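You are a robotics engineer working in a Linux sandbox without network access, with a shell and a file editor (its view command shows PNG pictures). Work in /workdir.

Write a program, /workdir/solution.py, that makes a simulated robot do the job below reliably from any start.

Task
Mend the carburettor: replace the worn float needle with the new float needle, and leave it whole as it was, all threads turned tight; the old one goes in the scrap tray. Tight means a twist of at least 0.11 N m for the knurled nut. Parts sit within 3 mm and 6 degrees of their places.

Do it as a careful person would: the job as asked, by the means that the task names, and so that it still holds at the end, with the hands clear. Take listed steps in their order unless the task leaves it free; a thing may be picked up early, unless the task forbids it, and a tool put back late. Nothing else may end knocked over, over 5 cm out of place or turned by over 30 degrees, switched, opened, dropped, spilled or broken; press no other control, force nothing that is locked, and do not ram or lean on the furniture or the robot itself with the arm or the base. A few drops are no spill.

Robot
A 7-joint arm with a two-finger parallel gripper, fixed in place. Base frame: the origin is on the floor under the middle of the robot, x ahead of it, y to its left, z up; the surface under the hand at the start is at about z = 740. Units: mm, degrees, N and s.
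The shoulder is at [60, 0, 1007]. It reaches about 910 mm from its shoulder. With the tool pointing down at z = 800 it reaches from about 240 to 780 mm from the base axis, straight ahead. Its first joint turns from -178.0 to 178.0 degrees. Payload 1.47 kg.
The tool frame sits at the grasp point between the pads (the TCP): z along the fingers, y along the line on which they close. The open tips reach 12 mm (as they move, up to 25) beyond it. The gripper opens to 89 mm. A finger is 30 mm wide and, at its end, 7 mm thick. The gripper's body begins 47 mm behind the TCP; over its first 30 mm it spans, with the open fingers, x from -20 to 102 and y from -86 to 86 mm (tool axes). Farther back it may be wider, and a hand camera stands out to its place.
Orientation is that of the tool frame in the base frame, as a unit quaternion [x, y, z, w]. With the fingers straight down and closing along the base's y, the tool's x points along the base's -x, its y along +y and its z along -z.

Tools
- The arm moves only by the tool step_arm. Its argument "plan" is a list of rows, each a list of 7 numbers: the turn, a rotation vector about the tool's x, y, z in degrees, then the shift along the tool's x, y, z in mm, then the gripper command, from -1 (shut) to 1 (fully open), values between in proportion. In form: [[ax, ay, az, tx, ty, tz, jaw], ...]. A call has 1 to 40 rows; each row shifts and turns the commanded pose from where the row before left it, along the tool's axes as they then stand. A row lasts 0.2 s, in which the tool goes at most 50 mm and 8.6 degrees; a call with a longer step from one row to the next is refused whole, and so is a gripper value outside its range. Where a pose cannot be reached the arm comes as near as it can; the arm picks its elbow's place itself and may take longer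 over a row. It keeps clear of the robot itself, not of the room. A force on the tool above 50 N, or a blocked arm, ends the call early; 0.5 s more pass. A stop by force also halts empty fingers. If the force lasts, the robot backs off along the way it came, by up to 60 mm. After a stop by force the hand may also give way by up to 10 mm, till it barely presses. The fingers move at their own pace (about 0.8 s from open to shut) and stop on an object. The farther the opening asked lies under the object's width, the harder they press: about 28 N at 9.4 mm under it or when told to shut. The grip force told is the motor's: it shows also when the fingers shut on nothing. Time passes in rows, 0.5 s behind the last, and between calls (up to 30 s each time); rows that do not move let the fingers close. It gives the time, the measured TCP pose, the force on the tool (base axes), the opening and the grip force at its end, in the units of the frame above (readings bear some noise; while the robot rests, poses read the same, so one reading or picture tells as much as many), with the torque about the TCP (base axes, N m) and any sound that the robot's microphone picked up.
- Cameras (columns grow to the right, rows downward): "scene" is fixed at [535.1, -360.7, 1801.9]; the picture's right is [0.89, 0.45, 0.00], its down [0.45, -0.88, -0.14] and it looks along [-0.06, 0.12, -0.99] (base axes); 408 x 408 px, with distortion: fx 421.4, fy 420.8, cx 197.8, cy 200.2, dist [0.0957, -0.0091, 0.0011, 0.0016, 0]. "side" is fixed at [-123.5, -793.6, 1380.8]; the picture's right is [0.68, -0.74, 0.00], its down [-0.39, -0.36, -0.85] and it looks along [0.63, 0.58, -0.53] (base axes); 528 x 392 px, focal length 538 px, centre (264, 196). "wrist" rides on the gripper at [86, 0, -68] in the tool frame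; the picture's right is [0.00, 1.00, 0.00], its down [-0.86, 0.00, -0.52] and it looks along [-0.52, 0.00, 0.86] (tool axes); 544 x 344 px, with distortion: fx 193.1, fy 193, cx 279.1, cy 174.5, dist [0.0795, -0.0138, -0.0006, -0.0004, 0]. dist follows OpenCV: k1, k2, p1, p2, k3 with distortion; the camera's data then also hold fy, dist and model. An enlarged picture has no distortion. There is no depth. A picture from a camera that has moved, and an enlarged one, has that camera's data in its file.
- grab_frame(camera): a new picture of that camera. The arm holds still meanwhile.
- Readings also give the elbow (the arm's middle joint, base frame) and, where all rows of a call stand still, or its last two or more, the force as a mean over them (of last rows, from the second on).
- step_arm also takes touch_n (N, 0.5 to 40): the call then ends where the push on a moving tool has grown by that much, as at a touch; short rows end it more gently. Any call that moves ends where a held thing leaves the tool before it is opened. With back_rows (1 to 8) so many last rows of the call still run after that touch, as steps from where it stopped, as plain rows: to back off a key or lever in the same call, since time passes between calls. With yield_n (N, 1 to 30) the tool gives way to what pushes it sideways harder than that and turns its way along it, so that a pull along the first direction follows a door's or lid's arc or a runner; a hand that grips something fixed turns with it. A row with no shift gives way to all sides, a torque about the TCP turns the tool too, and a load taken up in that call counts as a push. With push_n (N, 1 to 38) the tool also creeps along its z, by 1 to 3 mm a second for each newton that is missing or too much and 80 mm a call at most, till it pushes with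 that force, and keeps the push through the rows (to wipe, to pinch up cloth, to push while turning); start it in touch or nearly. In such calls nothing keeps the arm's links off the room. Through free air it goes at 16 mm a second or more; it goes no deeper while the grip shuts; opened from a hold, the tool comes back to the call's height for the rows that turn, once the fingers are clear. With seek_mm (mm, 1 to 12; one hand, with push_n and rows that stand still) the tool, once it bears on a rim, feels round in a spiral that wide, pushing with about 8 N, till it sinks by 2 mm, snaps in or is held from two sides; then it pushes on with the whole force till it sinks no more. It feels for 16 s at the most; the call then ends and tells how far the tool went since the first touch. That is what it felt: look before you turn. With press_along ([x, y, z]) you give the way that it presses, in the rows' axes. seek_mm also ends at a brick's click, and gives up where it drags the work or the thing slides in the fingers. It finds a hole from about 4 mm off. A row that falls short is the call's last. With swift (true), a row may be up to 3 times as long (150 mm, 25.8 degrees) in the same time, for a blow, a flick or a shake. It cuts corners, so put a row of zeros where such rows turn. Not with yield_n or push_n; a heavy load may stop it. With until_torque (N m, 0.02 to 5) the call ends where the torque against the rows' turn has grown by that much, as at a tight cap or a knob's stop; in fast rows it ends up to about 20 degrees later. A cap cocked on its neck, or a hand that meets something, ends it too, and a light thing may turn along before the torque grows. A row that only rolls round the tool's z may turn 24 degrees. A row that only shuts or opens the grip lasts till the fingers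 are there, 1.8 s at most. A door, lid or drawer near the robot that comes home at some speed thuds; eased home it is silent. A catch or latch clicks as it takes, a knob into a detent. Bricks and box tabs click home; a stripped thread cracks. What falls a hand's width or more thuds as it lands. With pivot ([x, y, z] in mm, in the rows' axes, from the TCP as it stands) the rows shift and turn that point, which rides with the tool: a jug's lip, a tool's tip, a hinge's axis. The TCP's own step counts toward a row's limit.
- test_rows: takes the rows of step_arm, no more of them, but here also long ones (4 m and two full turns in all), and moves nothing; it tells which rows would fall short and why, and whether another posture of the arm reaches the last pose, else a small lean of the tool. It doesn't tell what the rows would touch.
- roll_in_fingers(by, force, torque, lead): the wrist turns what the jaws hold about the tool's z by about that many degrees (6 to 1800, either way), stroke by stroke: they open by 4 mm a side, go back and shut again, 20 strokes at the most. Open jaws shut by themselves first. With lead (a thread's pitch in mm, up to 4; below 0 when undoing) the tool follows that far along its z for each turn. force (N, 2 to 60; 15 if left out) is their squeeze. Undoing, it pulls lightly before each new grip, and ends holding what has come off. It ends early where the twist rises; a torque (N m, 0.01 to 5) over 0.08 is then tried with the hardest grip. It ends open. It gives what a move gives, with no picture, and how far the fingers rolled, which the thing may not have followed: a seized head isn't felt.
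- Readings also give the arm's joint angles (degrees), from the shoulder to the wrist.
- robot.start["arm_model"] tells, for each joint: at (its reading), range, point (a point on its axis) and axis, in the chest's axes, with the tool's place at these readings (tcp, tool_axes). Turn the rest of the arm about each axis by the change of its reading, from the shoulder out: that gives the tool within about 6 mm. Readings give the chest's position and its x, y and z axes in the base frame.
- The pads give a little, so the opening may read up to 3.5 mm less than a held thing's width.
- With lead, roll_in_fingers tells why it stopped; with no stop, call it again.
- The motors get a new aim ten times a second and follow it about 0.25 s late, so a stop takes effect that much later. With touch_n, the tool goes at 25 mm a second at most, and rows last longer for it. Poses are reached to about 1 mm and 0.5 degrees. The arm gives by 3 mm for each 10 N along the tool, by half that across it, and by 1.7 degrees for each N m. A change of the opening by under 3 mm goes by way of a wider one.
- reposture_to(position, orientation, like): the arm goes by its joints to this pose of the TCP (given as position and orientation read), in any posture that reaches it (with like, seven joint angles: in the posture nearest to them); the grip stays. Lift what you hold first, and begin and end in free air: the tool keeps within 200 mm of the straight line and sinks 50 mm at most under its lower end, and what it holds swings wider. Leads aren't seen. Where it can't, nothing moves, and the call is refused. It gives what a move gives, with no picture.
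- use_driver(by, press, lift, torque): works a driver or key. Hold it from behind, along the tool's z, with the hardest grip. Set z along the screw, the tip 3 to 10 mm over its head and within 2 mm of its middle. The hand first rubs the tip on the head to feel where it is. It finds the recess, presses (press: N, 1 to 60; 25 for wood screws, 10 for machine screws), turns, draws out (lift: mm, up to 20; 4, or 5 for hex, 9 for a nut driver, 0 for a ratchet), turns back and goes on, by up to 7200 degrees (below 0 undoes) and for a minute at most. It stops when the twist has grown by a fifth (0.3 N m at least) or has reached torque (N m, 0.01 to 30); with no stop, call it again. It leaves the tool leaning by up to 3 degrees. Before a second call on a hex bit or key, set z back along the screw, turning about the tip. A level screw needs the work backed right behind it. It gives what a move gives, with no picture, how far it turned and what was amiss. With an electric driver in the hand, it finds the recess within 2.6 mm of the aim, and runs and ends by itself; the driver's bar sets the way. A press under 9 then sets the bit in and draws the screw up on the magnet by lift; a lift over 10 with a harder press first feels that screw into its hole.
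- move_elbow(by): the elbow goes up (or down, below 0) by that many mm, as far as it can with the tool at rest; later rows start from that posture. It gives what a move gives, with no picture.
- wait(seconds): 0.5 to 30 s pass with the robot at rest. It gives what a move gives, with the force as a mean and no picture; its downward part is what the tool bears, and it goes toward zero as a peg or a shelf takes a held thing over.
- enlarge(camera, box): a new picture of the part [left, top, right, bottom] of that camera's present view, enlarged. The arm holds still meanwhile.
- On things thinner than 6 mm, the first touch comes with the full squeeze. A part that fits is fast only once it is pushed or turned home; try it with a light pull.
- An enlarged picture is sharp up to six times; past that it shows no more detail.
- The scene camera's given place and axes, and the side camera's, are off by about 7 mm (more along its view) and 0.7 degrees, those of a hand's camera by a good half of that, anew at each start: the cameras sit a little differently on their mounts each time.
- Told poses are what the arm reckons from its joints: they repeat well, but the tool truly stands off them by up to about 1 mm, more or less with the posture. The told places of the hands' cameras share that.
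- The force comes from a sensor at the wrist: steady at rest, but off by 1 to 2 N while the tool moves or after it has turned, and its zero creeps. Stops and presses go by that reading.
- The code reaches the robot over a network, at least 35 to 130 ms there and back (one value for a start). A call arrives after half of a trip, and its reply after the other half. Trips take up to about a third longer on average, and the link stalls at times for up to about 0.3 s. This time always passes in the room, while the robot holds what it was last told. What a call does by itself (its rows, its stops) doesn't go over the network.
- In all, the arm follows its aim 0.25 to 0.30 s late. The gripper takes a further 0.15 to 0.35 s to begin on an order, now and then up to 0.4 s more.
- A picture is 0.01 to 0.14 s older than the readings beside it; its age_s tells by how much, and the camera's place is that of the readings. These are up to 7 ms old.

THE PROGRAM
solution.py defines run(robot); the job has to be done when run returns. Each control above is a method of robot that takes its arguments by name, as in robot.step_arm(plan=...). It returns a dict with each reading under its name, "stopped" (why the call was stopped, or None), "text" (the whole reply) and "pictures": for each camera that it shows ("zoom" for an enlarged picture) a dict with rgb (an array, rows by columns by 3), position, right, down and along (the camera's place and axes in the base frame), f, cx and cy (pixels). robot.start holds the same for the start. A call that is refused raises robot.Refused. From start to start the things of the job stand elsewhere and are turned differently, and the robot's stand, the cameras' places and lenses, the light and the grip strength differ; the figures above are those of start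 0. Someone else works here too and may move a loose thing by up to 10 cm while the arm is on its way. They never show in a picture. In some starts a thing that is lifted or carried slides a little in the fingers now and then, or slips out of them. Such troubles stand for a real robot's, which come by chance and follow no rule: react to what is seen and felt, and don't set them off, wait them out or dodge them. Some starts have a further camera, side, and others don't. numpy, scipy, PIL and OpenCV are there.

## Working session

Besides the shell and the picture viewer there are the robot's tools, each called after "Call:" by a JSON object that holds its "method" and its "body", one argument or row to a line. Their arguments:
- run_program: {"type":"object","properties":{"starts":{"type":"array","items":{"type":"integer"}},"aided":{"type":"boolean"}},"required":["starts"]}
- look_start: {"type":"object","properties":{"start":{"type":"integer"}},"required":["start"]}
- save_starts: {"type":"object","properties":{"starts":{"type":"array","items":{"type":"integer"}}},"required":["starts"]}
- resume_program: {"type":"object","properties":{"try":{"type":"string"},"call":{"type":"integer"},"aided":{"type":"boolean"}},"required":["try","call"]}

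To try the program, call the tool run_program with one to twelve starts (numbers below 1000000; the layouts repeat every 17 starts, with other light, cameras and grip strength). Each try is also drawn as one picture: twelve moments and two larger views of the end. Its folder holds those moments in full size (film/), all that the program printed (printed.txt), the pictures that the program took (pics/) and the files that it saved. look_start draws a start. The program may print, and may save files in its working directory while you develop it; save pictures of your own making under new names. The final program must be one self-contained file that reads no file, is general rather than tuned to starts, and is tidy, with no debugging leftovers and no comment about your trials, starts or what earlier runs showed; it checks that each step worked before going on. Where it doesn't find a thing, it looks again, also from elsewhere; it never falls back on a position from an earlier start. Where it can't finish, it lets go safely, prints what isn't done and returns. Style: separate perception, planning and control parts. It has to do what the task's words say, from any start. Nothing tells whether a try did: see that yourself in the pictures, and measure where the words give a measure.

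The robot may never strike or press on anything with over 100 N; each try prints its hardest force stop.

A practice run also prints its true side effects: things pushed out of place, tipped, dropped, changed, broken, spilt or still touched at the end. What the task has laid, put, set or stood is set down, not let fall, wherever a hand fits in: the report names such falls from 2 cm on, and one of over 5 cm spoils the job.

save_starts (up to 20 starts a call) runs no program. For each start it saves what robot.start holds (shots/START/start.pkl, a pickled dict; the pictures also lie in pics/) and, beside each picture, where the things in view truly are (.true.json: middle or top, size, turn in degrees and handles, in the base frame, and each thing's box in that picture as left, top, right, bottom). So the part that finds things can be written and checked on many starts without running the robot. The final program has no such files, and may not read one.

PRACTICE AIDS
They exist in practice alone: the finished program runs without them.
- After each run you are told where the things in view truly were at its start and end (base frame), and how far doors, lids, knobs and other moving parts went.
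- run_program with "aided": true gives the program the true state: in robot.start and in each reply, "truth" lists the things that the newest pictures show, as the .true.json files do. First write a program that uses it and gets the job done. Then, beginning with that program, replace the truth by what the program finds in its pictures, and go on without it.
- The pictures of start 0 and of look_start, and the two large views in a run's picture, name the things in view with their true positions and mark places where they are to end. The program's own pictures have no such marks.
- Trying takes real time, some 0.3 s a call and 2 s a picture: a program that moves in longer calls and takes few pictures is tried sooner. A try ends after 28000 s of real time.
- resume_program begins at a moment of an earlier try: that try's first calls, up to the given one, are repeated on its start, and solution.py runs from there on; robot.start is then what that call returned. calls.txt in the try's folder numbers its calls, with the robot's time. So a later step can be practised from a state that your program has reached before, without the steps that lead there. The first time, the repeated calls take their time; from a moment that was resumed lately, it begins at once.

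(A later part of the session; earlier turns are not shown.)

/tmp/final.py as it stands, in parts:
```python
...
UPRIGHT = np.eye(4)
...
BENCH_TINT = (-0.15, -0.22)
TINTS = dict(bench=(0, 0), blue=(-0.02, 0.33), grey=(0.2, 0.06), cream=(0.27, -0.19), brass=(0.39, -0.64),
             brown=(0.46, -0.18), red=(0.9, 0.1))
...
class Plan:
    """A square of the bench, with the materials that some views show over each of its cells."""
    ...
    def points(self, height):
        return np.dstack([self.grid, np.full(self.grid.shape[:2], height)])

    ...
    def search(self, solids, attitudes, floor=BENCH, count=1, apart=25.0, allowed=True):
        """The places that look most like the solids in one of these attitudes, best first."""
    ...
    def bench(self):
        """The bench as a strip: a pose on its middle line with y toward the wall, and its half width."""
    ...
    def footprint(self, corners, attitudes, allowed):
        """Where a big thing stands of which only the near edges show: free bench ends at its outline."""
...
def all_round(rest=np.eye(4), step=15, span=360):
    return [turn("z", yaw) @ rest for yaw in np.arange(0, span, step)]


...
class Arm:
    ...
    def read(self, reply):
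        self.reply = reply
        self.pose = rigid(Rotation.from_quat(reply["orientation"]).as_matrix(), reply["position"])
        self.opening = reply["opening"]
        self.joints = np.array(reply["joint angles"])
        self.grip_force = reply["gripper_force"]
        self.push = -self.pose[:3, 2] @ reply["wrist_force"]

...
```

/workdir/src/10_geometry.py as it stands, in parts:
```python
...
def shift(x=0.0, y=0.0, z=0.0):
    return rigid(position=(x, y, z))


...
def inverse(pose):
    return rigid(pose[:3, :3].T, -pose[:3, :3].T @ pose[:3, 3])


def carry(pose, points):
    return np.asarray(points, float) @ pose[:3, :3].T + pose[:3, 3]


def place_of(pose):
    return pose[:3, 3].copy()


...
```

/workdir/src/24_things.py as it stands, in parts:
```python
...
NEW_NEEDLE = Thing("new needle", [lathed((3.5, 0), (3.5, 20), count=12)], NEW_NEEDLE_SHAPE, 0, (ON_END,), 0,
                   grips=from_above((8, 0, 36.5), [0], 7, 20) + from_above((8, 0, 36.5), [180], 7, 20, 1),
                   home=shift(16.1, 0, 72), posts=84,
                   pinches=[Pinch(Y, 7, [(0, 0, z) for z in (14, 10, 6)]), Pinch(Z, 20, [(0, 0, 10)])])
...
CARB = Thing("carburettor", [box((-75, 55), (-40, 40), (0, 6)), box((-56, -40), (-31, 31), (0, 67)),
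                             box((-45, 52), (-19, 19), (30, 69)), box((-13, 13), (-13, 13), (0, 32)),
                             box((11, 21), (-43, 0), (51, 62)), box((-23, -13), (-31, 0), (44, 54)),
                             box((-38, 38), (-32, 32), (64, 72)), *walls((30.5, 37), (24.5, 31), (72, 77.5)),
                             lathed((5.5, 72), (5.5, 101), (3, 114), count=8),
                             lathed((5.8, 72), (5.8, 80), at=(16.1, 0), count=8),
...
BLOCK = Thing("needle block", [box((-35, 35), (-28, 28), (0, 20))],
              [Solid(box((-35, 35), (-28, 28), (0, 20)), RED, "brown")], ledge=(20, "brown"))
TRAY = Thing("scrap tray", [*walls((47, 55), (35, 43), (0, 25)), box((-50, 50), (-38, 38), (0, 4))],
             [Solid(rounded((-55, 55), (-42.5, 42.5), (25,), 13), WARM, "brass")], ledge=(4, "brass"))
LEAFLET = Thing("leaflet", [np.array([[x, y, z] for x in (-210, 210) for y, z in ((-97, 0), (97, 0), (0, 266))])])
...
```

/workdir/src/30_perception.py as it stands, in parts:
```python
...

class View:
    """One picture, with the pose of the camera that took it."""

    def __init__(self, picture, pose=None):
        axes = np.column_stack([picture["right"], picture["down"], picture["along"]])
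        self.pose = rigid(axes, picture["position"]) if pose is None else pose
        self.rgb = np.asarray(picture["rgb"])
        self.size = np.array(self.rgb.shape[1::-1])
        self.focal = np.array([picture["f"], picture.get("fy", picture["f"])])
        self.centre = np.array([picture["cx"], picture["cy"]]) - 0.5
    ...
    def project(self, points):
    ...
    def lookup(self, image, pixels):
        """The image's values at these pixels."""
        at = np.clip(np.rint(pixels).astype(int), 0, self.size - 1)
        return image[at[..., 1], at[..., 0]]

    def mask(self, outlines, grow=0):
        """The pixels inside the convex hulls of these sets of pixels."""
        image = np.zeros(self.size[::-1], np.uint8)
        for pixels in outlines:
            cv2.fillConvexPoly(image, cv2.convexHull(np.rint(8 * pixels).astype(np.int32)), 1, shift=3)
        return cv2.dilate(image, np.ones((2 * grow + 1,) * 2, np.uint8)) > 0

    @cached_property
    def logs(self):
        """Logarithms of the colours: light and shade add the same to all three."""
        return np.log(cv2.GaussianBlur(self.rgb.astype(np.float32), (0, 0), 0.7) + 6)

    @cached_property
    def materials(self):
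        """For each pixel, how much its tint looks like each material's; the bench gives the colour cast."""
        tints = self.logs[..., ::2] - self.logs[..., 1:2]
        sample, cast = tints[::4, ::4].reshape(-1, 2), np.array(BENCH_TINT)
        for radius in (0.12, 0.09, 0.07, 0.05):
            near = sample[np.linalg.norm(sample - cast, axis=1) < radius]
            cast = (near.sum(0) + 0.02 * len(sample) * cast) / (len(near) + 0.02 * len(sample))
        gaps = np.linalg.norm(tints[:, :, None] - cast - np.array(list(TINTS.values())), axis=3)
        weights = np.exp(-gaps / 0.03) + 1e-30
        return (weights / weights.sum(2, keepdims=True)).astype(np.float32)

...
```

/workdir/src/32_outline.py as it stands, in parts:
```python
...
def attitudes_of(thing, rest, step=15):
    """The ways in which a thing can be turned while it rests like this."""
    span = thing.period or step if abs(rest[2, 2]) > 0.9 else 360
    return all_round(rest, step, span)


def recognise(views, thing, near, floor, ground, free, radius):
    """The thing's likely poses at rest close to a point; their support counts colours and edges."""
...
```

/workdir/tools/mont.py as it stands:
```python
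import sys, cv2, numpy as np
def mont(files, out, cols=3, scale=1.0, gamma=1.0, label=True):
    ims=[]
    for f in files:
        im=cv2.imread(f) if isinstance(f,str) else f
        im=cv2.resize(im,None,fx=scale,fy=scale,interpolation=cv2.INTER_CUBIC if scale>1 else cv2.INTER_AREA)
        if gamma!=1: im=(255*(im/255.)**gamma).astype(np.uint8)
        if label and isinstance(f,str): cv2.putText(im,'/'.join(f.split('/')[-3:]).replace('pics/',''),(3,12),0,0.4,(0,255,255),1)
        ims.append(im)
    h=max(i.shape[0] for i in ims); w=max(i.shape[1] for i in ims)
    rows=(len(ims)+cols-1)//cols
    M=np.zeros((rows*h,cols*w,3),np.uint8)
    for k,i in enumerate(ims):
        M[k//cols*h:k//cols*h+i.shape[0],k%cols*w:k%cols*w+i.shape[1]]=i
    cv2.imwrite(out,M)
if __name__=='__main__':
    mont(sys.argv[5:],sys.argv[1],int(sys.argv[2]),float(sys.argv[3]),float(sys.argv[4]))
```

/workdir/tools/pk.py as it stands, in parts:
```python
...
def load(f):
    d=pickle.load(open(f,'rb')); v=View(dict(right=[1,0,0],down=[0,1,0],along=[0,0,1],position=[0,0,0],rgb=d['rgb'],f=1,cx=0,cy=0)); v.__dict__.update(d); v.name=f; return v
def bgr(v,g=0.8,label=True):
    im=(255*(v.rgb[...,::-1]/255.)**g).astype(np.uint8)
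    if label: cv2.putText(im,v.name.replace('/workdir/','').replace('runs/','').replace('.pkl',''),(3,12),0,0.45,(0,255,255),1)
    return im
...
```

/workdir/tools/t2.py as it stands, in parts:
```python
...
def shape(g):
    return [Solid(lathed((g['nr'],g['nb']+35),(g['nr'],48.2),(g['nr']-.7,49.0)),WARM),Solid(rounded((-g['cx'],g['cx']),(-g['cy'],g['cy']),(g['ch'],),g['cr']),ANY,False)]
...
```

View /tmp/a.png

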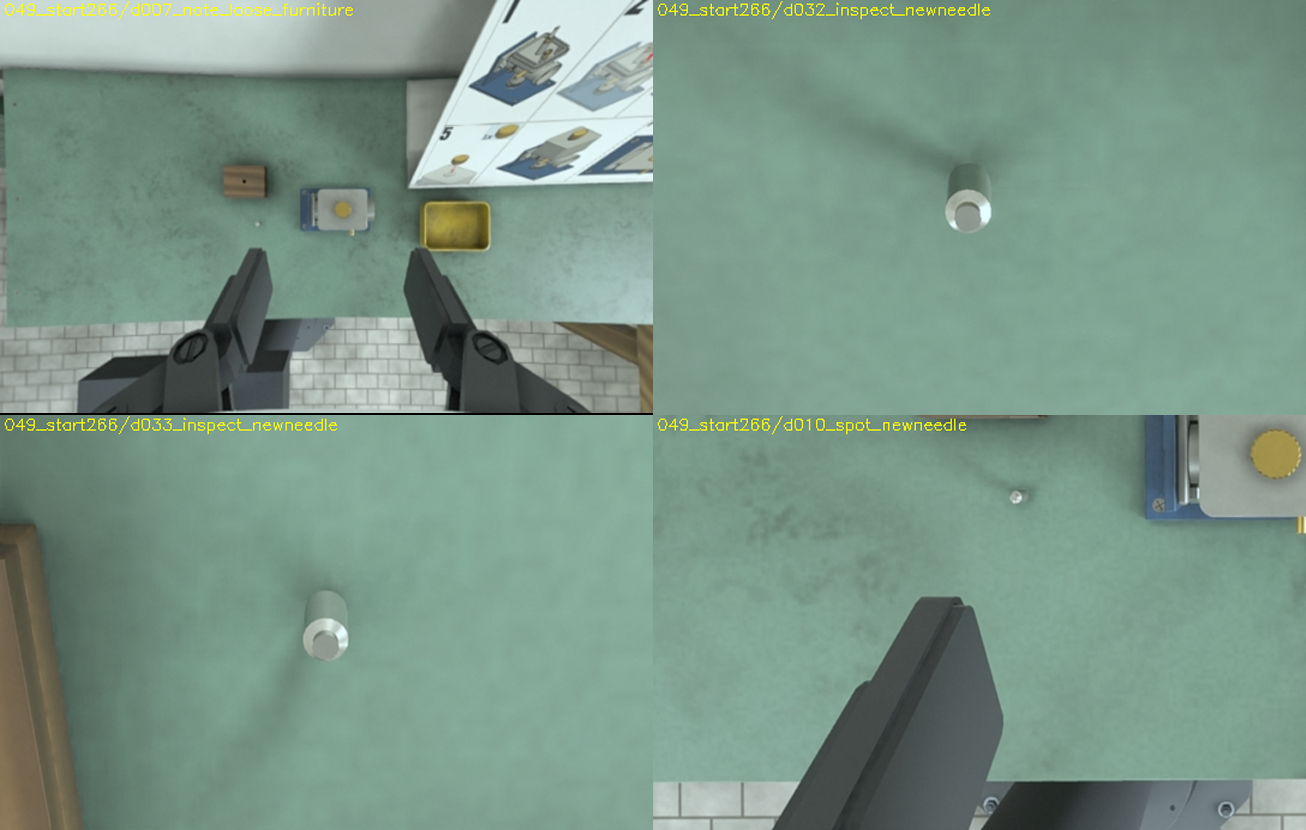

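```bash
cd /workdir; ls runs | cut -c1-3 | uniq -c | tr '\n' ' '; echo; ls runs/*/d007_note_loose_furniture.pkl | wc -l; cat > /tmp/b1.py <<'E'
import sys; sys.path.insert(0,'/workdir/tools')
from pk import *
import re
fs=sorted(glob.glob('/workdir/runs/*/d007_note_loose_furniture.pkl'))
seen=set(); out=[]
for f in fs[::-1]:
    s=int(re.search(r'start(\d+)',f).group(1))
    if s in seen: continue
    seen.add(s); v=load(f); C=v.poses.get('carburettor')
    if C is None: continue
    plan=Plan([v],place_of(v.pose),500,4)
    B=C@shift(-170,50,0); pts=plan.points(740)
    near=np.linalg.norm(pts[...,:2]-B[:2,3],axis=2)<25
    m=plan.search(BLOCK.shape,attitudes_of(BLOCK,UPRIGHT),740,allowed=near)[0]
    o=plan.search(BLOCK.shape,attitudes_of(BLOCK,UPRIGHT),740,allowed=~(np.linalg.norm(pts[...,:2]-B[:2,3],axis=2)<70)&(np.abs(carry(inverse(C),pts)[...,1]-19)<198)&(np.abs(carry(inverse(C),pts)[...,0])<480))[0]
    tints=v.logs[...,::2]-v.logs[...,1:2]
    sample, cast = tints[::4, ::4].reshape(-1, 2), np.array(BENCH_TINT)
    for radius in (0.12, 0.09, 0.07, 0.05):
        n = sample[np.linalg.norm(sample - cast, axis=1) < radius]
        cast = (n.sum(0) + 0.02 * len(sample) * cast) / (len(n) + 0.02 * len(sample))
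    g=np.stack(np.meshgrid(np.arange(-25,26,3),np.arange(-20,21,3),[20]),-1).reshape(-1,3)
    t=np.median(v.lookup(tints,v.project(carry(B,g))),0)-cast
    out.append((m.score,o.score,s,t,cast))
out.sort(key=lambda x:x[0])
for x in out[:14]+out[-3:]: print('%.2f other %.2f start %d tint %s cast %s'%x)
print(len(out),'other max',sorted(x[1] for x in out)[-5:]); T=np.array([x[3] for x in out]); print(np.percentile(T,(0,5,50,95,100),axis=0))
E
python3 /tmp/b1.py
```

```text
      1 002       1 003       1 004       1 005       1 006       1 007       1 008       1 009       1 010       1 011       1 012       1 013       2 014       5 015      10 016       2 017       2 018       2 019       1 020       1 021       6 022      10 023       6 024       4 025      12 026       1 027       1 028      12 029       1 030      12 031      12 032      12 033       6 034       3 035      12 036      12 037      12 038      12 039      12 040       6 041       2 042      12 043      12 044      12 046       1 047       8 048      12 049 
210
0.07 other 0.00 start 266 tint [ 0.31 -0.08] cast [-0.17 -0.2 ]
0.55 other 0.04 start 191 tint [ 0.4  -0.15] cast [-0.08 -0.26]
0.55 other 0.02 start 157 tint [ 0.4  -0.14] cast [-0.16 -0.22]
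0.56 other 0.03 start 209 tint [ 0.4  -0.15] cast [-0.06 -0.26]
0.56 other 0.04 start 181 tint [ 0.4  -0.14] cast [-0.11 -0.25]
0.56 other 0.04 start 170 tint [ 0.41 -0.14] cast [-0.17 -0.11]
0.57 other 0.04 start 249 tint [ 0.41 -0.14] cast [-0.14 -0.22]
0.57 other 0.04 start 189 tint [ 0.41 -0.15] cast [-0.1  -0.25]
0.57 other 0.03 start 140 tint [ 0.41 -0.14] cast [-0.13 -0.26]
0.57 other 0.02 start 141 tint [ 0.41 -0.15] cast [-0.24 -0.15]
0.57 other 0.02 start 257 tint [ 0.41 -0.16] cast [-0.13 -0.21]
0.58 other 0.03 start 253 tint [ 0.4  -0.16] cast [-0.05 -0.24]
0.58 other 0.04 start 248 tint [ 0.41 -0.15] cast [-0.1  -0.21]
0.58 other 0.03 start 174 tint [ 0.41 -0.15] cast [-0.15 -0.21]
0.69 other 0.02 start 200 tint [ 0.42 -0.16] cast [-0.07 -0.25]
0.69 other 0.05 start 144 tint [ 0.42 -0.16] cast [-0.13 -0.23]
0.70 other 0.04 start 188 tint [ 0.42 -0.16] cast [-0.15 -0.19]
173 other max [0.056904517114162445, 0.057733431458473206, 0.05831778421998024, 0.06062120571732521, 0.06977280974388123]
[[ 0.31 -0.18]
 [ 0.4  -0.17]
 [ 0.41 -0.15]
 [ 0.42 -0.14]
 [ 0.43 -0.08]]
```

```bash
cd /workdir; cat > /tmp/b2.py <<'E'
import glob,re,numpy as np
rows=[]
for f in sorted(glob.glob('/workdir/runs/0[34]*/said.txt')):
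    if '/048' in f or '/03[0-2]' in f: continue
    L=open(f).read().splitlines()
    # recognitions immediately preceding a take
    last={}
    for l in L:
        m=re.search(r'recognise ([a-z ]+) ([\d.]+) \[(.*?)\] y\S+ up(\S+)',l)
        if m: last[m.group(1)]=(float(m.group(2)),round(float(m.group(4))),round(float(m.group(3).split()[2])/20),f.split('/')[3])
        m=re.search(r'take ([a-z ]+) yaw',l)
        if m and m.group(1) in last: rows.append((m.group(1),)+last.pop(m.group(1)))
import collections
G=collections.defaultdict(list)
for n,s,up,z,r in rows: G[n,up,z>2].append((s,r))
for k,v in sorted(G.items()):
    v.sort(); print(k,len(v),np.percentile([x[0] for x in v],(5,50,95)).round(2),v[:4])
E
python3 /tmp/b2.py
```

```text
('chamber', -1, False) 12 [0.53 0.64 0.65] [(0.52, '037_start183'), (0.53, '041_start9'), (0.57, '031_start136'), (0.58, '031_start129')]
('chamber', 0, False) 17 [0.28 0.6  0.62] [(0.26, '032_start141'), (0.28, '041_start6'), (0.56, '031_start136'), (0.56, '041_start12')]
('chamber', 1, False) 181 [0.6  0.63 0.65] [(0.5, '039_start200'), (0.52, '039_start205'), (0.59, '046_start250'), (0.59, '046_start252')]
('float', -1, False) 1 [0.25 0.25 0.25] [(0.25, '041_start11')]
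('float', 0, False) 2 [0.51 0.54 0.57] [(0.51, '039_start197'), (0.57, '049_start271')]
('float', 1, False) 144 [0.58 0.62 0.64] [(0.55, '033_start160'), (0.56, '043_start224'), (0.57, '043_start231'), (0.57, '043_start233')]
('new needle', 0, False) 107 [0.58 0.64 0.7 ] [(0.56, '036_start166'), (0.56, '049_start265'), (0.57, '039_start200'), (0.57, '049_start265')]
('new needle', 1, False) 144 [0.53 0.58 0.66] [(0.38, '049_start266'), (0.49, '043_start233'), (0.49, '049_start265'), (0.5, '037_start182')]
('nut', -1, False) 10 [0.59 0.63 0.66] [(0.58, '049_start265'), (0.6, '049_start258'), (0.62, '031_start138'), (0.63, '032_start133')]
('nut', -1, True) 1 [0.64 0.64 0.64] [(0.64, '032_start143')]
('nut', 0, False) 12 [0.6  0.63 0.65] [(0.59, '036_start170'), (0.61, '032_start140'), (0.62, '031_start129'), (0.62, '049_start258')]
('nut', 1, False) 143 [0.65 0.69 0.71] [(0.58, '031_start138'), (0.61, '043_start228'), (0.64, '036_start170'), (0.64, '040_start211')]
('worn needle', 0, False) 2 [0.65 0.7  0.74] [(0.64, '032_start142'), (0.75, '032_start143')]
```

```bash
cd /workdir; cat > /tmp/b3.py <<'E'
import sys; sys.path.insert(0,'/workdir/tools')
from pk import *
import re
fs=sorted(glob.glob('/workdir/runs/*/d007_note_loose_furniture.pkl'))
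seen=set(); out=[]
for f in fs[::-1]:
    s=int(re.search(r'start(\d+)',f).group(1))
    if s in seen: continue
    seen.add(s); v=load(f); C=v.poses.get('carburettor')
    if C is None: continue
    tints=v.logs[...,::2]-v.logs[...,1:2]
    sample, cast = tints[::4, ::4].reshape(-1, 2), np.array(BENCH_TINT)
    for radius in (0.12, 0.09, 0.07, 0.05):
        n = sample[np.linalg.norm(sample - cast, axis=1) < radius]
        cast = (n.sum(0) + 0.02 * len(sample) * cast) / (len(n) + 0.02 * len(sample))
    def T(p,a,b): 
        g=np.stack(np.meshgrid(np.linspace(-a,a,9),np.linspace(-b,b,9),[0]),-1).reshape(-1,3)+p
        px=v.project(carry(C,g)); return np.r_[np.median(v.lookup(tints,px),0)-cast, np.median(v.lookup(v.rgb[...,1],px))/100]
    out.append((s,np.r_[T((-170,50,20),25,20),T((-22,0,105),6,18),T((0,0,121),4,4),T((-70,0,6),2,20),T((-100,120,0),20,20)]))
A=np.array([o[1] for o in out]); print('block, chamber, nut, plate, bench')
print(np.percentile(A,(0,5,50,95,100),axis=0))
for s,a in out:
    if s in (266,249,215,232): print(s,a)
E
python3 /tmp/b3.py; python3 tools/pk.py /tmp/a.png 2 1.2 runs/049_start266/d007_*.pkl runs/046_start249/d007_*.pkl; python3 - <<'E'
import cv2,numpy as np
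a=cv2.imread('/workdir/runs/049_start266/film.png'); print(a.shape)
E
```

```text
block, chamber, nut, plate, bench
[[ 0.31 -0.18  0.41  0.1   0.05  0.74  0.3  -0.7   0.64 -0.15  0.27  0.29 -0.11 -0.03  0.55]
 [ 0.4  -0.17  0.48  0.19  0.05  0.84  0.39 -0.69  0.7  -0.05  0.29  0.36 -0.01 -0.02  0.68]
 [ 0.41 -0.15  0.59  0.2   0.06  1.    0.4  -0.66  0.86 -0.04  0.32  0.46 -0.   -0.01  0.84]
 [ 0.42 -0.14  0.74  0.21  0.07  1.27  0.42 -0.62  1.14 -0.02  0.34  0.59  0.01 -0.    1.06]
 [ 0.43 -0.09  0.83  0.21  0.12  1.45  0.42 -0.57  1.35 -0.01  0.39  0.73  0.02  0.06  1.23]]
266 [ 0.31 -0.09  0.75  0.1   0.12  1.28  0.3  -0.57  1.18 -0.15  0.39  0.57 -0.11  0.06  1.18]
249 [ 0.41 -0.14  0.7   0.2   0.06  1.15  0.4  -0.64  1.03 -0.03  0.32  0.54 -0.   -0.01  0.93]
232 [ 0.41 -0.15  0.67  0.2   0.06  1.06  0.4  -0.69  0.85 -0.05  0.31  0.58 -0.01 -0.01  0.95]
215 [ 0.42 -0.16  0.55  0.2   0.06  0.92  0.4  -0.67  0.83 -0.04  0.33  0.42 -0.01 -0.01  0.81]
(1000, 1280, 3)
```

View /tmp/a.png

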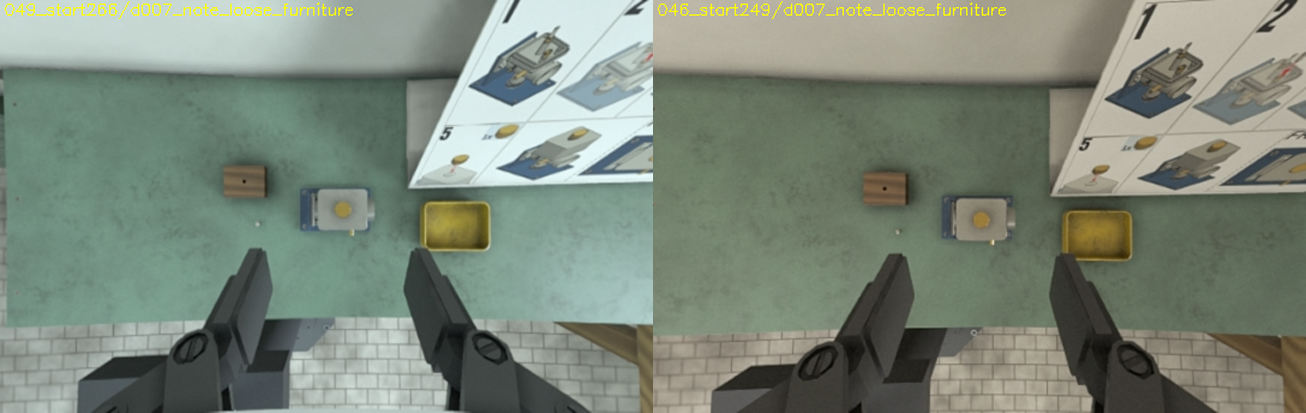

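```bash
cd /workdir; cat > /tmp/b4.py <<'E'
import sys; sys.path.insert(0,'/workdir/tools')
from pk import *
from mont import mont
def cast_of(v):
    tints=v.logs[...,::2]-v.logs[...,1:2]
    sample, cast = tints[::4, ::4].reshape(-1, 2), np.array(BENCH_TINT)
    for radius in (0.12, 0.09, 0.07, 0.05):
        n = sample[np.linalg.norm(sample - cast, axis=1) < radius]
        cast = (n.sum(0) + 0.02 * len(sample) * cast) / (len(n) + 0.02 * len(sample))
    return cast, np.median(sample,0)
COL=np.array([(90,160,90),(200,80,0),(170,170,170),(180,230,255),(0,200,230),(30,70,120),(0,0,255)],np.float32)
R='/workdir/runs/049_start266/'
ims=[]
for n in ('007','010','032','033','092','169'):
    v=load(glob.glob(R+'d%s_*'%n)[0]); print(n,cast_of(v)); ims+=[bgr(v),(v.materials@COL).astype(np.uint8)]
mont(ims,'/tmp/a.png',4,0.65)
E
python3 /tmp/b4.py
```

```text
007 (array([-0.17, -0.2 ]), array([-0.13, -0.07], dtype=float32))
010 (array([-0.15, -0.21]), array([-0.28, -0.12], dtype=float32))
032 (array([-0.15, -0.21]), array([-0.29, -0.13], dtype=float32))
033 (array([-0.16, -0.18]), array([-0.29, -0.13], dtype=float32))
092 (array([-0.27, -0.13]), array([-0.27, -0.12], dtype=float32))
169 (array([-0.16, -0.18]), array([-0.16, -0.11], dtype=float32))
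```

View /tmp/a.png

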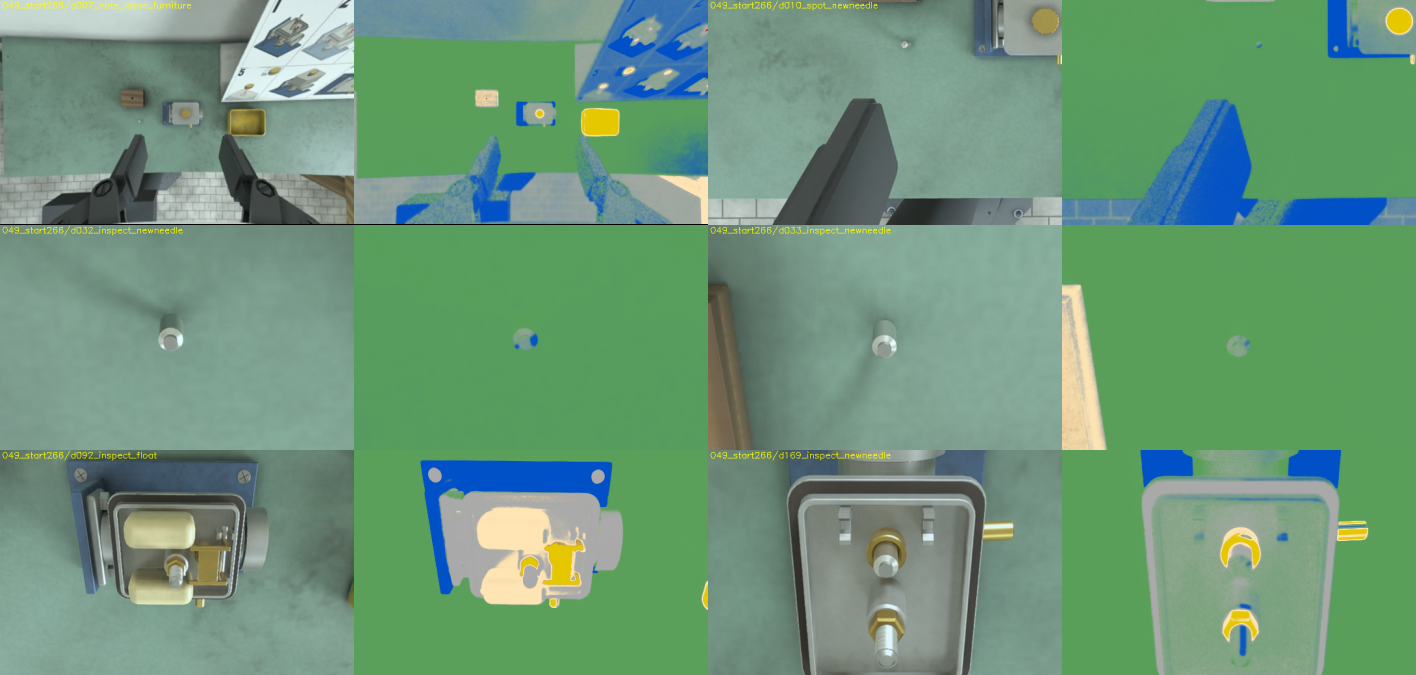

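```bash
cd /workdir; cat > /tmp/b5.py <<'E'
import sys; sys.path.insert(0,'/workdir/tools')
from pk import *
import re,random
def old(tints):
    sample, cast = tints[::4, ::4].reshape(-1, 2), np.array(BENCH_TINT)
    for radius in (0.12, 0.09, 0.07, 0.05):
        n = sample[np.linalg.norm(sample - cast, axis=1) < radius]
        cast = (n.sum(0) + 0.02 * len(sample) * cast) / (len(n) + 0.02 * len(sample))
    return cast
fs=sorted(glob.glob('/workdir/runs/*/d0[0-9][0-9]_inspect_newneedle.pkl'))
seen=set(); out=[]
for f in fs:
    s=int(re.search(r'start(\d+)',f).group(1))
    if s in seen: continue
    seen.add(s); v=load(f); t=v.logs[...,::2]-v.logs[...,1:2]; out.append((*np.median(t.reshape(-1,2),0),*old(t),s))
A=np.array(out); A=A[np.argsort(A[:,0])]; print(len(A)); print(A[:8]); print(A[-8:]); print(np.percentile(A[:,0]+A[:,1],(0,2,50,98,100)),np.percentile(A[:,0]-A[:,1],(0,2,50,98,100)))
im=np.full((500,500,3),255,np.uint8)
for a in A: cv2.circle(im,(int((a[0]+.4)*1000),int((a[1]+.45)*1000)),3,(0,0,0),-1)
cv2.circle(im,(250,230),120,(0,0,255),1); cv2.imwrite('/tmp/a.png',im)
E
python3 /tmp/b5.py
```

```text
173
[[ -0.27  -0.12  -0.15  -0.22 266.  ]
 [ -0.24  -0.15  -0.24  -0.15 141.  ]
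 [ -0.23  -0.18  -0.23  -0.18 139.  ]
 [ -0.22  -0.17  -0.22  -0.17 151.  ]
 [ -0.22  -0.13  -0.22  -0.13 186.  ]
 [ -0.22  -0.18  -0.21  -0.18 142.  ]
 [ -0.22  -0.13  -0.22  -0.12 223.  ]
 [ -0.21  -0.2   -0.21  -0.2    9.  ]]
[[ -0.07  -0.26  -0.07  -0.26 207.  ]
 [ -0.07  -0.21  -0.07  -0.21 194.  ]
 [ -0.07  -0.26  -0.07  -0.25 138.  ]
 [ -0.07  -0.28  -0.06  -0.29 182.  ]
 [ -0.07  -0.25  -0.08  -0.26 166.  ]
 [ -0.07  -0.27  -0.07  -0.27 209.  ]
 [ -0.06  -0.28  -0.06  -0.28 247.  ]
 [ -0.04  -0.24  -0.05  -0.25 200.  ]]
[-0.42 -0.41 -0.35 -0.29 -0.26] [-0.15 -0.07  0.09  0.2   0.22]
```

View /tmp/a.png

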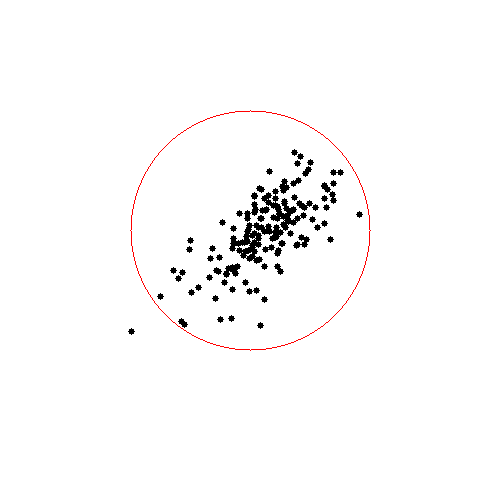

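```bash
cd /workdir; cp -r src /tmp/src_ctx11a; python3 - <<'E'
import sys; sys.path.insert(0,'tools')
p='src/30_perception.py'; s=open(p).read()
a=s.index('    @cached_property\n    def materials'); b=s.index('    @cached_property\n    def hidden')
s=s[:a]+'''    @cached_property
    def materials(self):
        """For each pixel, how much its tint looks like each material's."""
        tints = self.logs[..., ::2] - self.logs[..., 1:2]
        gaps = np.linalg.norm((tints - bench_tint(tints))[:, :, None] - np.array(list(TINTS.values())), axis=3)
        weights = np.exp(-gaps / 0.03) + 1e-30
        return (weights / weights.sum(2, keepdims=True)).astype(np.float32)

'''+s[b:]
s=s.replace('''class View:
''','''def bench_tint(tints):
    """The bench's tint near each pixel.  The light shifts it, mostly between warm and cool, and unevenly."""
    sample = tints[::4, ::4].astype(float)
    cast = np.broadcast_to(BENCH_TINT, sample.shape)
    for radius, window, inertia in ((0.15, 273, 0.02), (0.12, 273, 0.02), (0.09, 273, 0.02), (0.09, 41, 0.1),
                                    (0.07, 41, 0.1)):
        near = np.linalg.norm((sample - cast) @ [[1, 0.5], [1, -0.5]], axis=2, keepdims=True) < radius
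        means = cv2.blur(np.dstack([near * sample, near]), (window, window))
        cast = (means[..., :2] + inertia * cast) / (means[..., 2:] + inertia)
    return cv2.resize(cast, tints.shape[1::-1])


class View:
''')
open(p,'w').write(s)
E
cat > /tmp/b6.py <<'E'
import sys; sys.path.insert(0,'/workdir/tools')
from pk import *
import re
new=bench_tint
def old(tints):
    sample, cast = tints[::4, ::4].reshape(-1, 2), np.array(BENCH_TINT)
    for radius in (0.12, 0.09, 0.07, 0.05):
        n = sample[np.linalg.norm(sample - cast, axis=1) < radius]
        cast = (n.sum(0) + 0.02 * len(sample) * cast) / (len(n) + 0.02 * len(sample))
    return cast
import pk
fs=sorted(glob.glob('/workdir/runs/*/d007_note_loose_furniture.pkl'))
seen=set(); out=[]
for f in fs[::-1]:
    s=int(re.search(r'start(\d+)',f).group(1))
    if s in seen or (s%3 and s not in(266,141,200)): continue
    seen.add(s); row=[s]
    for fn in (old,new):
        pk.bench_tint=fn
        v=load(f); v.__dict__.pop('materials',None); C=v.poses.get('carburettor')
        plan=Plan([v],place_of(v.pose),600,4); b,hw=plan.bench(); pts=plan.points(740)
        ok=(np.abs(carry(inverse(b),pts)[...,1])<hw-20)&(np.abs(carry(inverse(C),pts)[...,0])<480)
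        lf=plan.footprint(LEAFLET.corners, all_round(step=3, span=180), ok&(np.abs(carry(inverse(b),pts)[...,1])<hw-60))
        row+=[plan.search(t.shape,all_round(step=15),740,allowed=ok)[0].score for t in (BLOCK,TRAY,CARB)]+[hw,lf.score,*lf.pose[:2,3]]
    out.append(row)
A=np.array(out); print(len(A)); print(np.percentile(A[:,1:8],(0,5,50,95,100),axis=0)); print(np.percentile(A[:,8:],(0,5,50,95,100),axis=0)); print(np.percentile(A[:,8:]-A[:,1:8],(0,5,50,95,100),axis=0)); print(A[A[:,0]==266])
E
time python3 /tmp/b6.py
```

```text
61
[[   0.07    0.35    0.42  216.06    0.17   -7.39 -826.02]
 [   0.57    0.55    0.47  216.58    0.37   -2.7  -821.38]
 [   0.63    0.64    0.53  217.91    0.41  595.25  -35.05]
 [   0.68    0.67    0.56  219.34    0.43  823.69  187.85]
 [   0.69    0.69    0.59  220.13    0.46  876.92  650.13]]
[[   0.56    0.35    0.42  216.03    0.34   -7.39 -826.02]
 [   0.58    0.55    0.49  216.58    0.35   -4.64 -821.75]
 [   0.63    0.64    0.53  217.97    0.39  595.25  -35.05]
 [   0.68    0.68    0.56  219.16    0.43  825.45  187.85]
 [   0.69    0.69    0.59  219.53    0.46  876.92  651.56]]
[[-0.01 -0.01 -0.   -2.94 -0.05 -4.   -4.  ]
 [-0.01 -0.   -0.   -0.6  -0.03  0.    0.  ]
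 [-0.    0.   -0.    0.07 -0.01  0.    0.  ]
 [ 0.01  0.01  0.    0.97  0.    4.    4.  ]
 [ 0.55  0.02  0.1   1.74  0.19  4.    4.  ]]
[[ 266.      0.07    0.65    0.45  220.13    0.17  595.96 -570.94    0.62    0.63    0.55  217.19    0.36  595.96 -566.94]]
real	9m35.015s
user	7m15.446s
sys	0m5.357s
```

```bash
cd /workdir; cat > /tmp/b7.py <<'E'
import sys; sys.path.insert(0,'/workdir/tools')
from pk import *
from mont import mont
import re,pk,random,time
new=bench_tint
def old(tints):
    sample, cast = tints[::4, ::4].reshape(-1, 2), np.array(BENCH_TINT)
    for radius in (0.12, 0.09, 0.07, 0.05):
        n = sample[np.linalg.norm(sample - cast, axis=1) < radius]
        cast = (n.sum(0) + 0.02 * len(sample) * cast) / (len(n) + 0.02 * len(sample))
    return cast
fs=[f for f in glob.glob('/workdir/runs/04*/d*.pkl') if 'calibrate' not in f and 'start266' not in f]; random.seed(1); random.shuffle(fs)
out=[]
for f in fs[:500]:
    M=[]
    for fn in (old,new):
        pk.bench_tint=fn; v=load(f); v.__dict__.pop('materials',None); M.append(v.materials)
    out.append(((np.abs(M[0]-M[1]).max(2)>0.3)[~v.hidden].mean(),f,M))
    out.sort(key=lambda o:-o[0]); out[6:]=[(o[0],o[1],None) for o in out[6:]]
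print(np.percentile([o[0] for o in out],(50,90,97,100))*100)
COL=np.array([(90,160,90),(200,80,0),(170,170,170),(180,230,255),(0,200,230),(30,70,120),(0,0,255)],np.float32)
ims=[]
for d,f,M in out[:4]: ims+=[bgr(load(f))]+[(m@COL).astype(np.uint8) for m in M]
mont(ims,'/tmp/a.png',3,0.65)
vs=[load(f) for f in sorted(glob.glob('/workdir/runs/049_start266/d03[23]_*'))]
for v in vs: v.__dict__.pop('materials',None)
print([f.support for f in recognise(vs,NEW_NEEDLE,np.array([430,-86,750.]),740.4,'bench',lambda p:True,22)])
t=time.time(); v=load(fs[0]); v.materials; print(time.time()-t)
E
time OMP_NUM_THREADS=1 python3 /tmp/b7.py
```

```text
[0.05 0.78 1.75 6.15]
[0.5659797679454728, 0.17569657925036727, 0.17569657925036727]
0.1394212245941162
real	2m18.580s
user	1m23.102s
sys	0m5.720s
```

View /tmp/a.png

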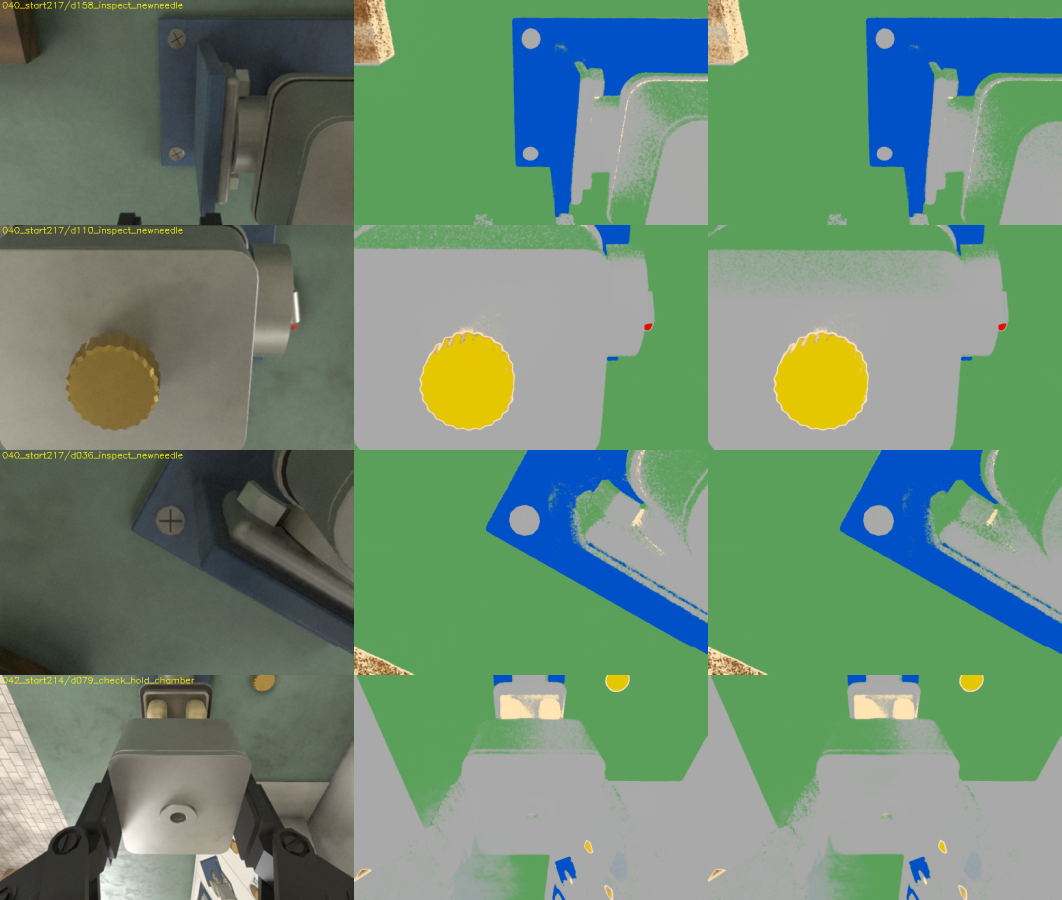

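```bash
cd /workdir; for d in runs/048_start*; do echo == $d; grep -E "LANDED|END (OK|FAILED)|RAISE|recognise (new|worn)|take (new|worn)|shove" $d/said.txt | awk '/LANDED/{n=0;p=1} p&&(n++<4||/END|take/)' | cut -c1-150; done | head -90; cat tools/rooms.py
```

```text
== runs/048_start0
[201 t369] LANDED worn needle (array([  8.7, -11.9,  76. ]), 90, 191)
[209 t380] recognise worn needle 0.68 [ 7.4 -2.5 75.7] y-80 up0.00 err [-0.4 -0.4 -0.3] true tilt 90 next 0.66/0 d057
[209 t380] END FAILED worn the hand cannot get at the worn needle
[213 t397] recognise new needle 0.59 [-240.4   94.2    0.4] y91 up1.00 err [-0.1 -0.2  0.4] true tilt 0 next 0.20/0 d059
[218 t409] take new needle yaw 31 tilt 0 op 6.9
[240 t448] take new needle yaw 0 tilt 0 op 6.9
[249 t461] LANDED new needle (array([-13.3, -16. ,  76. ]), 90, 268)
[253 t469] recognise new needle 0.48 [ -3.1 -16.2  75.5] y177 up0.00 err [ 0.3 -0.2 -0.4] true tilt 90 next 0.48/0 d068
[253 t469] END FAILED new the hand cannot get at the new needle
== runs/048_start11
[175 t327] LANDED worn needle (array([17.2, -2. , 82.5]), 26, -1)
[187 t343] recognise worn needle 0.53 [17.1 -0.8 72. ] y91 up1.00 err [ 1.2  0.1 -0.5] true tilt 26 next 0.51/0 d045
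[187 t343] END FAILED worn the hand cannot get at the worn needle
[191 t360] recognise new needle 0.58 [-148.9  -25.6   -0.3] y89 up1.00 err [-0.1  0.2  0.2] true tilt 0 next 0.33/1 d047
[196 t372] take new needle yaw 14 tilt 0 op 6.8
[232 t425] take new needle yaw 0 tilt 0 op 6.8
[242 t439] LANDED new needle (array([ 12.2, -10. ,  81.5]), 85, -72)
[246 t447] recognise new needle 0.50 [20.2 -7.8 75.5] y-163 up0.00 err [-0.7  1.6 -6. ] true tilt 85 next 0.50/0 d056
[246 t447] END FAILED new the hand cannot get at the new needle
== runs/048_start12
[175 t316] LANDED worn needle (array([15.7, -2. , 82.7]), 28, 3)
[185 t330] recognise worn needle 0.49 [ 15.9 -15.4  75.5] y89 up0.00 err [-2.6  2.3 -7.1] true tilt 28 next 0.49/0 d045
[185 t330] END FAILED worn the hand cannot get at the worn needle
[189 t347] recognise new needle 0.51 [-72.7 -44.8  -0.1] y136 up1.00 err [-0.2 -0.4  0.2] true tilt 0 next 0.25/1 d047
[194 t360] take new needle yaw -149 tilt 0 op 6.9
[223 t408] take new needle yaw 0 tilt 0 op 6.9
[233 t421] LANDED new needle (array([-84.9, -85.4,   3.7]), 90, 31)
[237 t429] recognise new needle 0.00   true tilt 90 next - d056
[257 t455] recognise new needle 0.62 [-79.2 -94.2   3.4] y122 up0.00 err [-0.5 -0.1 -0.3] true tilt 90 next 0.38/1 d069
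[282 t499] recognise new needle 0.66 [-79.  -94.3   3.4] y122 up0.00 err [-0.7 -0.2 -0.3] true tilt 90 next 0.44/0 d077
[288 t515] take new needle yaw 122 tilt 0 op 6.9
[302 t551] take new needle yaw 90 tilt 0 op 6.9
[340 t628] take new needle yaw 16 tilt 0 op 6.9
[352 t649] END OK new
[366 t668] take new needle yaw 0 tilt 0 op 6.9
[376 t681] LANDED new needle (array([15.7, -0.6, 81.7]), 0, 237)
[382 t690] END OK new
[396 t712] take new needle yaw 0 tilt 0 op 7.1
[407 t726] LANDED new needle (array([16.4,  1.5, 82.7]), 31, 298)
[411 t734] recognise new needle 0.00   true tilt 31 next - d103
[430 t760] recognise new needle 0.00   true tilt 31 next - d116
[438 t770] recognise new needle 0.19 [-361.8   -6.1   -0.2] y136 up1.00 err [263.7 271.3 -72.9] true tilt 31 next 0.14/1 d118
[630 t1093] END FAILED new the new needle is nowhere to be seen
== runs/048_start3
[174 t339] LANDED worn needle (array([ 7.6,  9.2, 78.8]), 124, 22)
[182 t350] recognise worn needle 0.64 [ 5.7 17.9 75.6] y-80 up0.00 err [-1.  -0.6 -3.3] true tilt 124 next 0.63/0 d045
[182 t350] END FAILED worn the hand cannot get at the worn needle
[186 t366] recognise new needle 0.60 [-206.9  134.6    0.3] y44 up1.00 err [-0.5  0.3  0.4] true tilt 0 next 0.17/0 d047
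[191 t378] take new needle yaw 29 tilt 0 op 6.8
== runs/048_start5
[186 t330] LANDED worn needle (array([-10.8,  16.9,  81.9]), 0, -1)
[195 t343] recognise worn needle 0.68 [-10.8  16.9  71.9] y90 up1.00 err [ 0.1  0.1 -0. ] true tilt 0 next 0.46/0 d046
[200 t357] take worn needle yaw 90 tilt 0 op 6.8
[213 t386] recognise worn needle 0.66 [201.5 -30.6   3.8] y90 up1.00 err [ 0.2 -0.4 -0.1] true tilt 0 next 0.42/0 d051
[213 t386] END OK worn
[222 t407] take new needle yaw 29 tilt 0 op 6.8
[253 t459] take new needle yaw -91 tilt 0 op 6.8
[301 t559] take new needle yaw -120 tilt 0 op 6.8
[316 t600] take new needle yaw 60 tilt 0 op 6.8
[357 t679] take new needle yaw 45 tilt 0 op 7.3
[383 t720] take new needle yaw 0 tilt 0 op 7.3
[393 t734] LANDED new needle (array([13.2,  2.8, 83.9]), 48, 135)
[397 t741] END OK new
[407 t760] take new needle yaw 0 tilt 0 op 6.8
[416 t772] LANDED new needle (array([14.2, -1.2, 82.9]), 31, 150)
[420 t779] END OK new
== runs/048_start6
[209 t390] LANDED worn needle (array([ 8.7, 15.4, 73.8]), 90, -31)
[219 t405] recognise worn needle 0.68 [14.7 23.2 75.7] y-121 up0.00 err [ 0.  -1.   1.9] true tilt 90 next 0.68/0 d047
[219 t405] END FAILED worn the hand cannot get at the worn needle
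[223 t420] recognise new needle 0.60 [ 11.1 -84.   -0.6] y44 up1.00 err [-0.3 -0.2  0.6] true tilt 0 next 0.18/0 d049
[228 t434] take new needle yaw -61 tilt 0 op 7.2
[250 t472] take new needle yaw 0 tilt 0 op 6.8
[259 t486] LANDED new needle (array([-13.2,   3.4,  74.8]), 90, 33)
[265 t496] recognise new needle 0.00   true tilt 90 next - d058
[285 t525] recognise new needle 0.27 [-220.  -195.6   -0.8] y45 up1.00 err [-286.9    4.3  -65.6] true tilt 90 next 0.26/1 d071
[292 t539] recognise new needle 0.28 [ 250.8 -196.    -0.8] y44 up1.00 err [  47.1 -327.6  -65.6] true tilt 90 next 0.27/1 d073
[312 t572] END FAILED new the hand cannot get at the new needle
== runs/048_start7
[183 t346] LANDED worn needle (array([-15.2,  -9.4,  77.2]), 90, 199)
[191 t357] recognise worn needle 0.69 [-11.8 -19.4  75.5] y108 up0.00 err [-0.2 -0.6 -1.7] true tilt 90 next 0.68/0 d045
[191 t357] END FAILED worn the hand cannot get at the worn needle
[195 t369] recognise new needle 0.58 [ 95.6 -30.7   0.2] y43 up1.00 err [-0.3 -1.1 -1. ] true tilt 0 next 0.19/0 d047
[200 t383] take new needle yaw -17 tilt 0 op 6.8
[222 t418] take new needle yaw -0 tilt 0 op 6.8
[232 t432] LANDED new needle (array([  2.5, -10.2,  76.2]), 90, -106)
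[236 t440] recognise new needle 0.72 [ 12.7 -13.7  75.5] y162 up0.00 err [ 0.2 -0.8 -0.7] true tilt 90 next 0.72/0 d056
[236 t440] END FAILED new the hand cannot get at the new needle
== runs/048_start9
from pk import *
import time
ALL={t.name:t for t in (NUT,CHAMBER,FLOAT,NEW_NEEDLE,WORN_NEEDLE,CARB,BLOCK,TRAY,LEAFLET,WALL)}
def room_of(f):
    v=load(f); s=int(f.split('_start')[1].split('/')[0])
    st=pickle.load(open(f'/workdir/shots/{s%17}/start.pkl','rb'))
    r=Room(Kinematics(st)); r.floor=v.floor
    for n,p in v.poses.items():
        if n in ALL: r.put(ALL[n],p,{'wall':4,'leaflet':6,'scrap tray':3,'needle block':3}.get(n,1))
    for t in PLATES: r.put(t,r.home(t))
    r.half_width=218; r.bench=v.poses['wall']@shift(y=-218)
    return r,v
def rel(r,p):
    q=inverse(r.poses[CARB])@p; return '%s y%.0f up%.2f'%(q[:3,3].round(0),yaw_of(q),q[2,2])
```

```bash
cd /workdir; sed -n '/\[393 /,/\[421 /p' runs/048_start5/said.txt | cut -c1-170; ls runs/048_start5/*.pkl | tail -14 | xargs -n1 basename | tr '\n' ' '
```

```text
[393 t734] LANDED new needle (array([13.2,  2.8, 83.9]), 48, 135)
[397 t741] confirm new needle 0.59 [15.2  0.7 71. ] y-0 up1.00 err [-2.1 -2.1 -2.9] d099
[397 t741] END OK new
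[401 t747] confirm new needle 0.60 [15.4  0.7 71.1] y-0 up1.00 err [-2.1 -2.2 -2.8] d101
[407 t760] take new needle yaw 0 tilt 0 op 6.8
[408 t761] DROP new needle d [ 0.   0.  12.3]
[413 t766] recover done
[416 t772] LANDED new needle (array([14.2, -1.2, 82.9]), 31, 150)
[420 t779] confirm new needle 0.43 [16.  -1.  71.2] y-0 up1.00 err [ 0.2 -1.8 -1.8] d105
[420 t779] END OK new
[424 t785] confirm new needle 0.54 [18.1  1.7 71.2] y-0 up1.00 err [ 2.9 -3.9 -1.7] d107
[425 t797] END cpu 72 j3max 44 j7max 161
d095_inspect_newneedle.pkl d096_inspect_newneedle.pkl d097__where_newneedle.pkl d098__where_newneedle.pkl d099_inspect_newneedle.pkl d100_inspect_newneedle.pkl d101_inspect_newneedle.pkl d102_inspect_newneedle.pkl d103__where_newneedle.pkl d104__where_newneedle.pkl d105_inspect_newneedle.pkl d106_inspect_newneedle.pkl d107_inspect_newneedle.pkl d108_inspect_newneedle.pkl 
```

```bash
cd /workdir; R=runs/048_start; python3 tools/pk.py /tmp/a.png 3 0.85 ${R}5/d099_* ${R}5/d100_* ${R}5/d105_* ${R}11/d045_* ${R}11/d046_* ${R}12/d045_* ${R}12/d103_* ${R}0/d057_* ${R}0/d068_* ${R}3/d045_* ${R}6/d047_* ${R}7/d045_*
```

```text
(no output)
```

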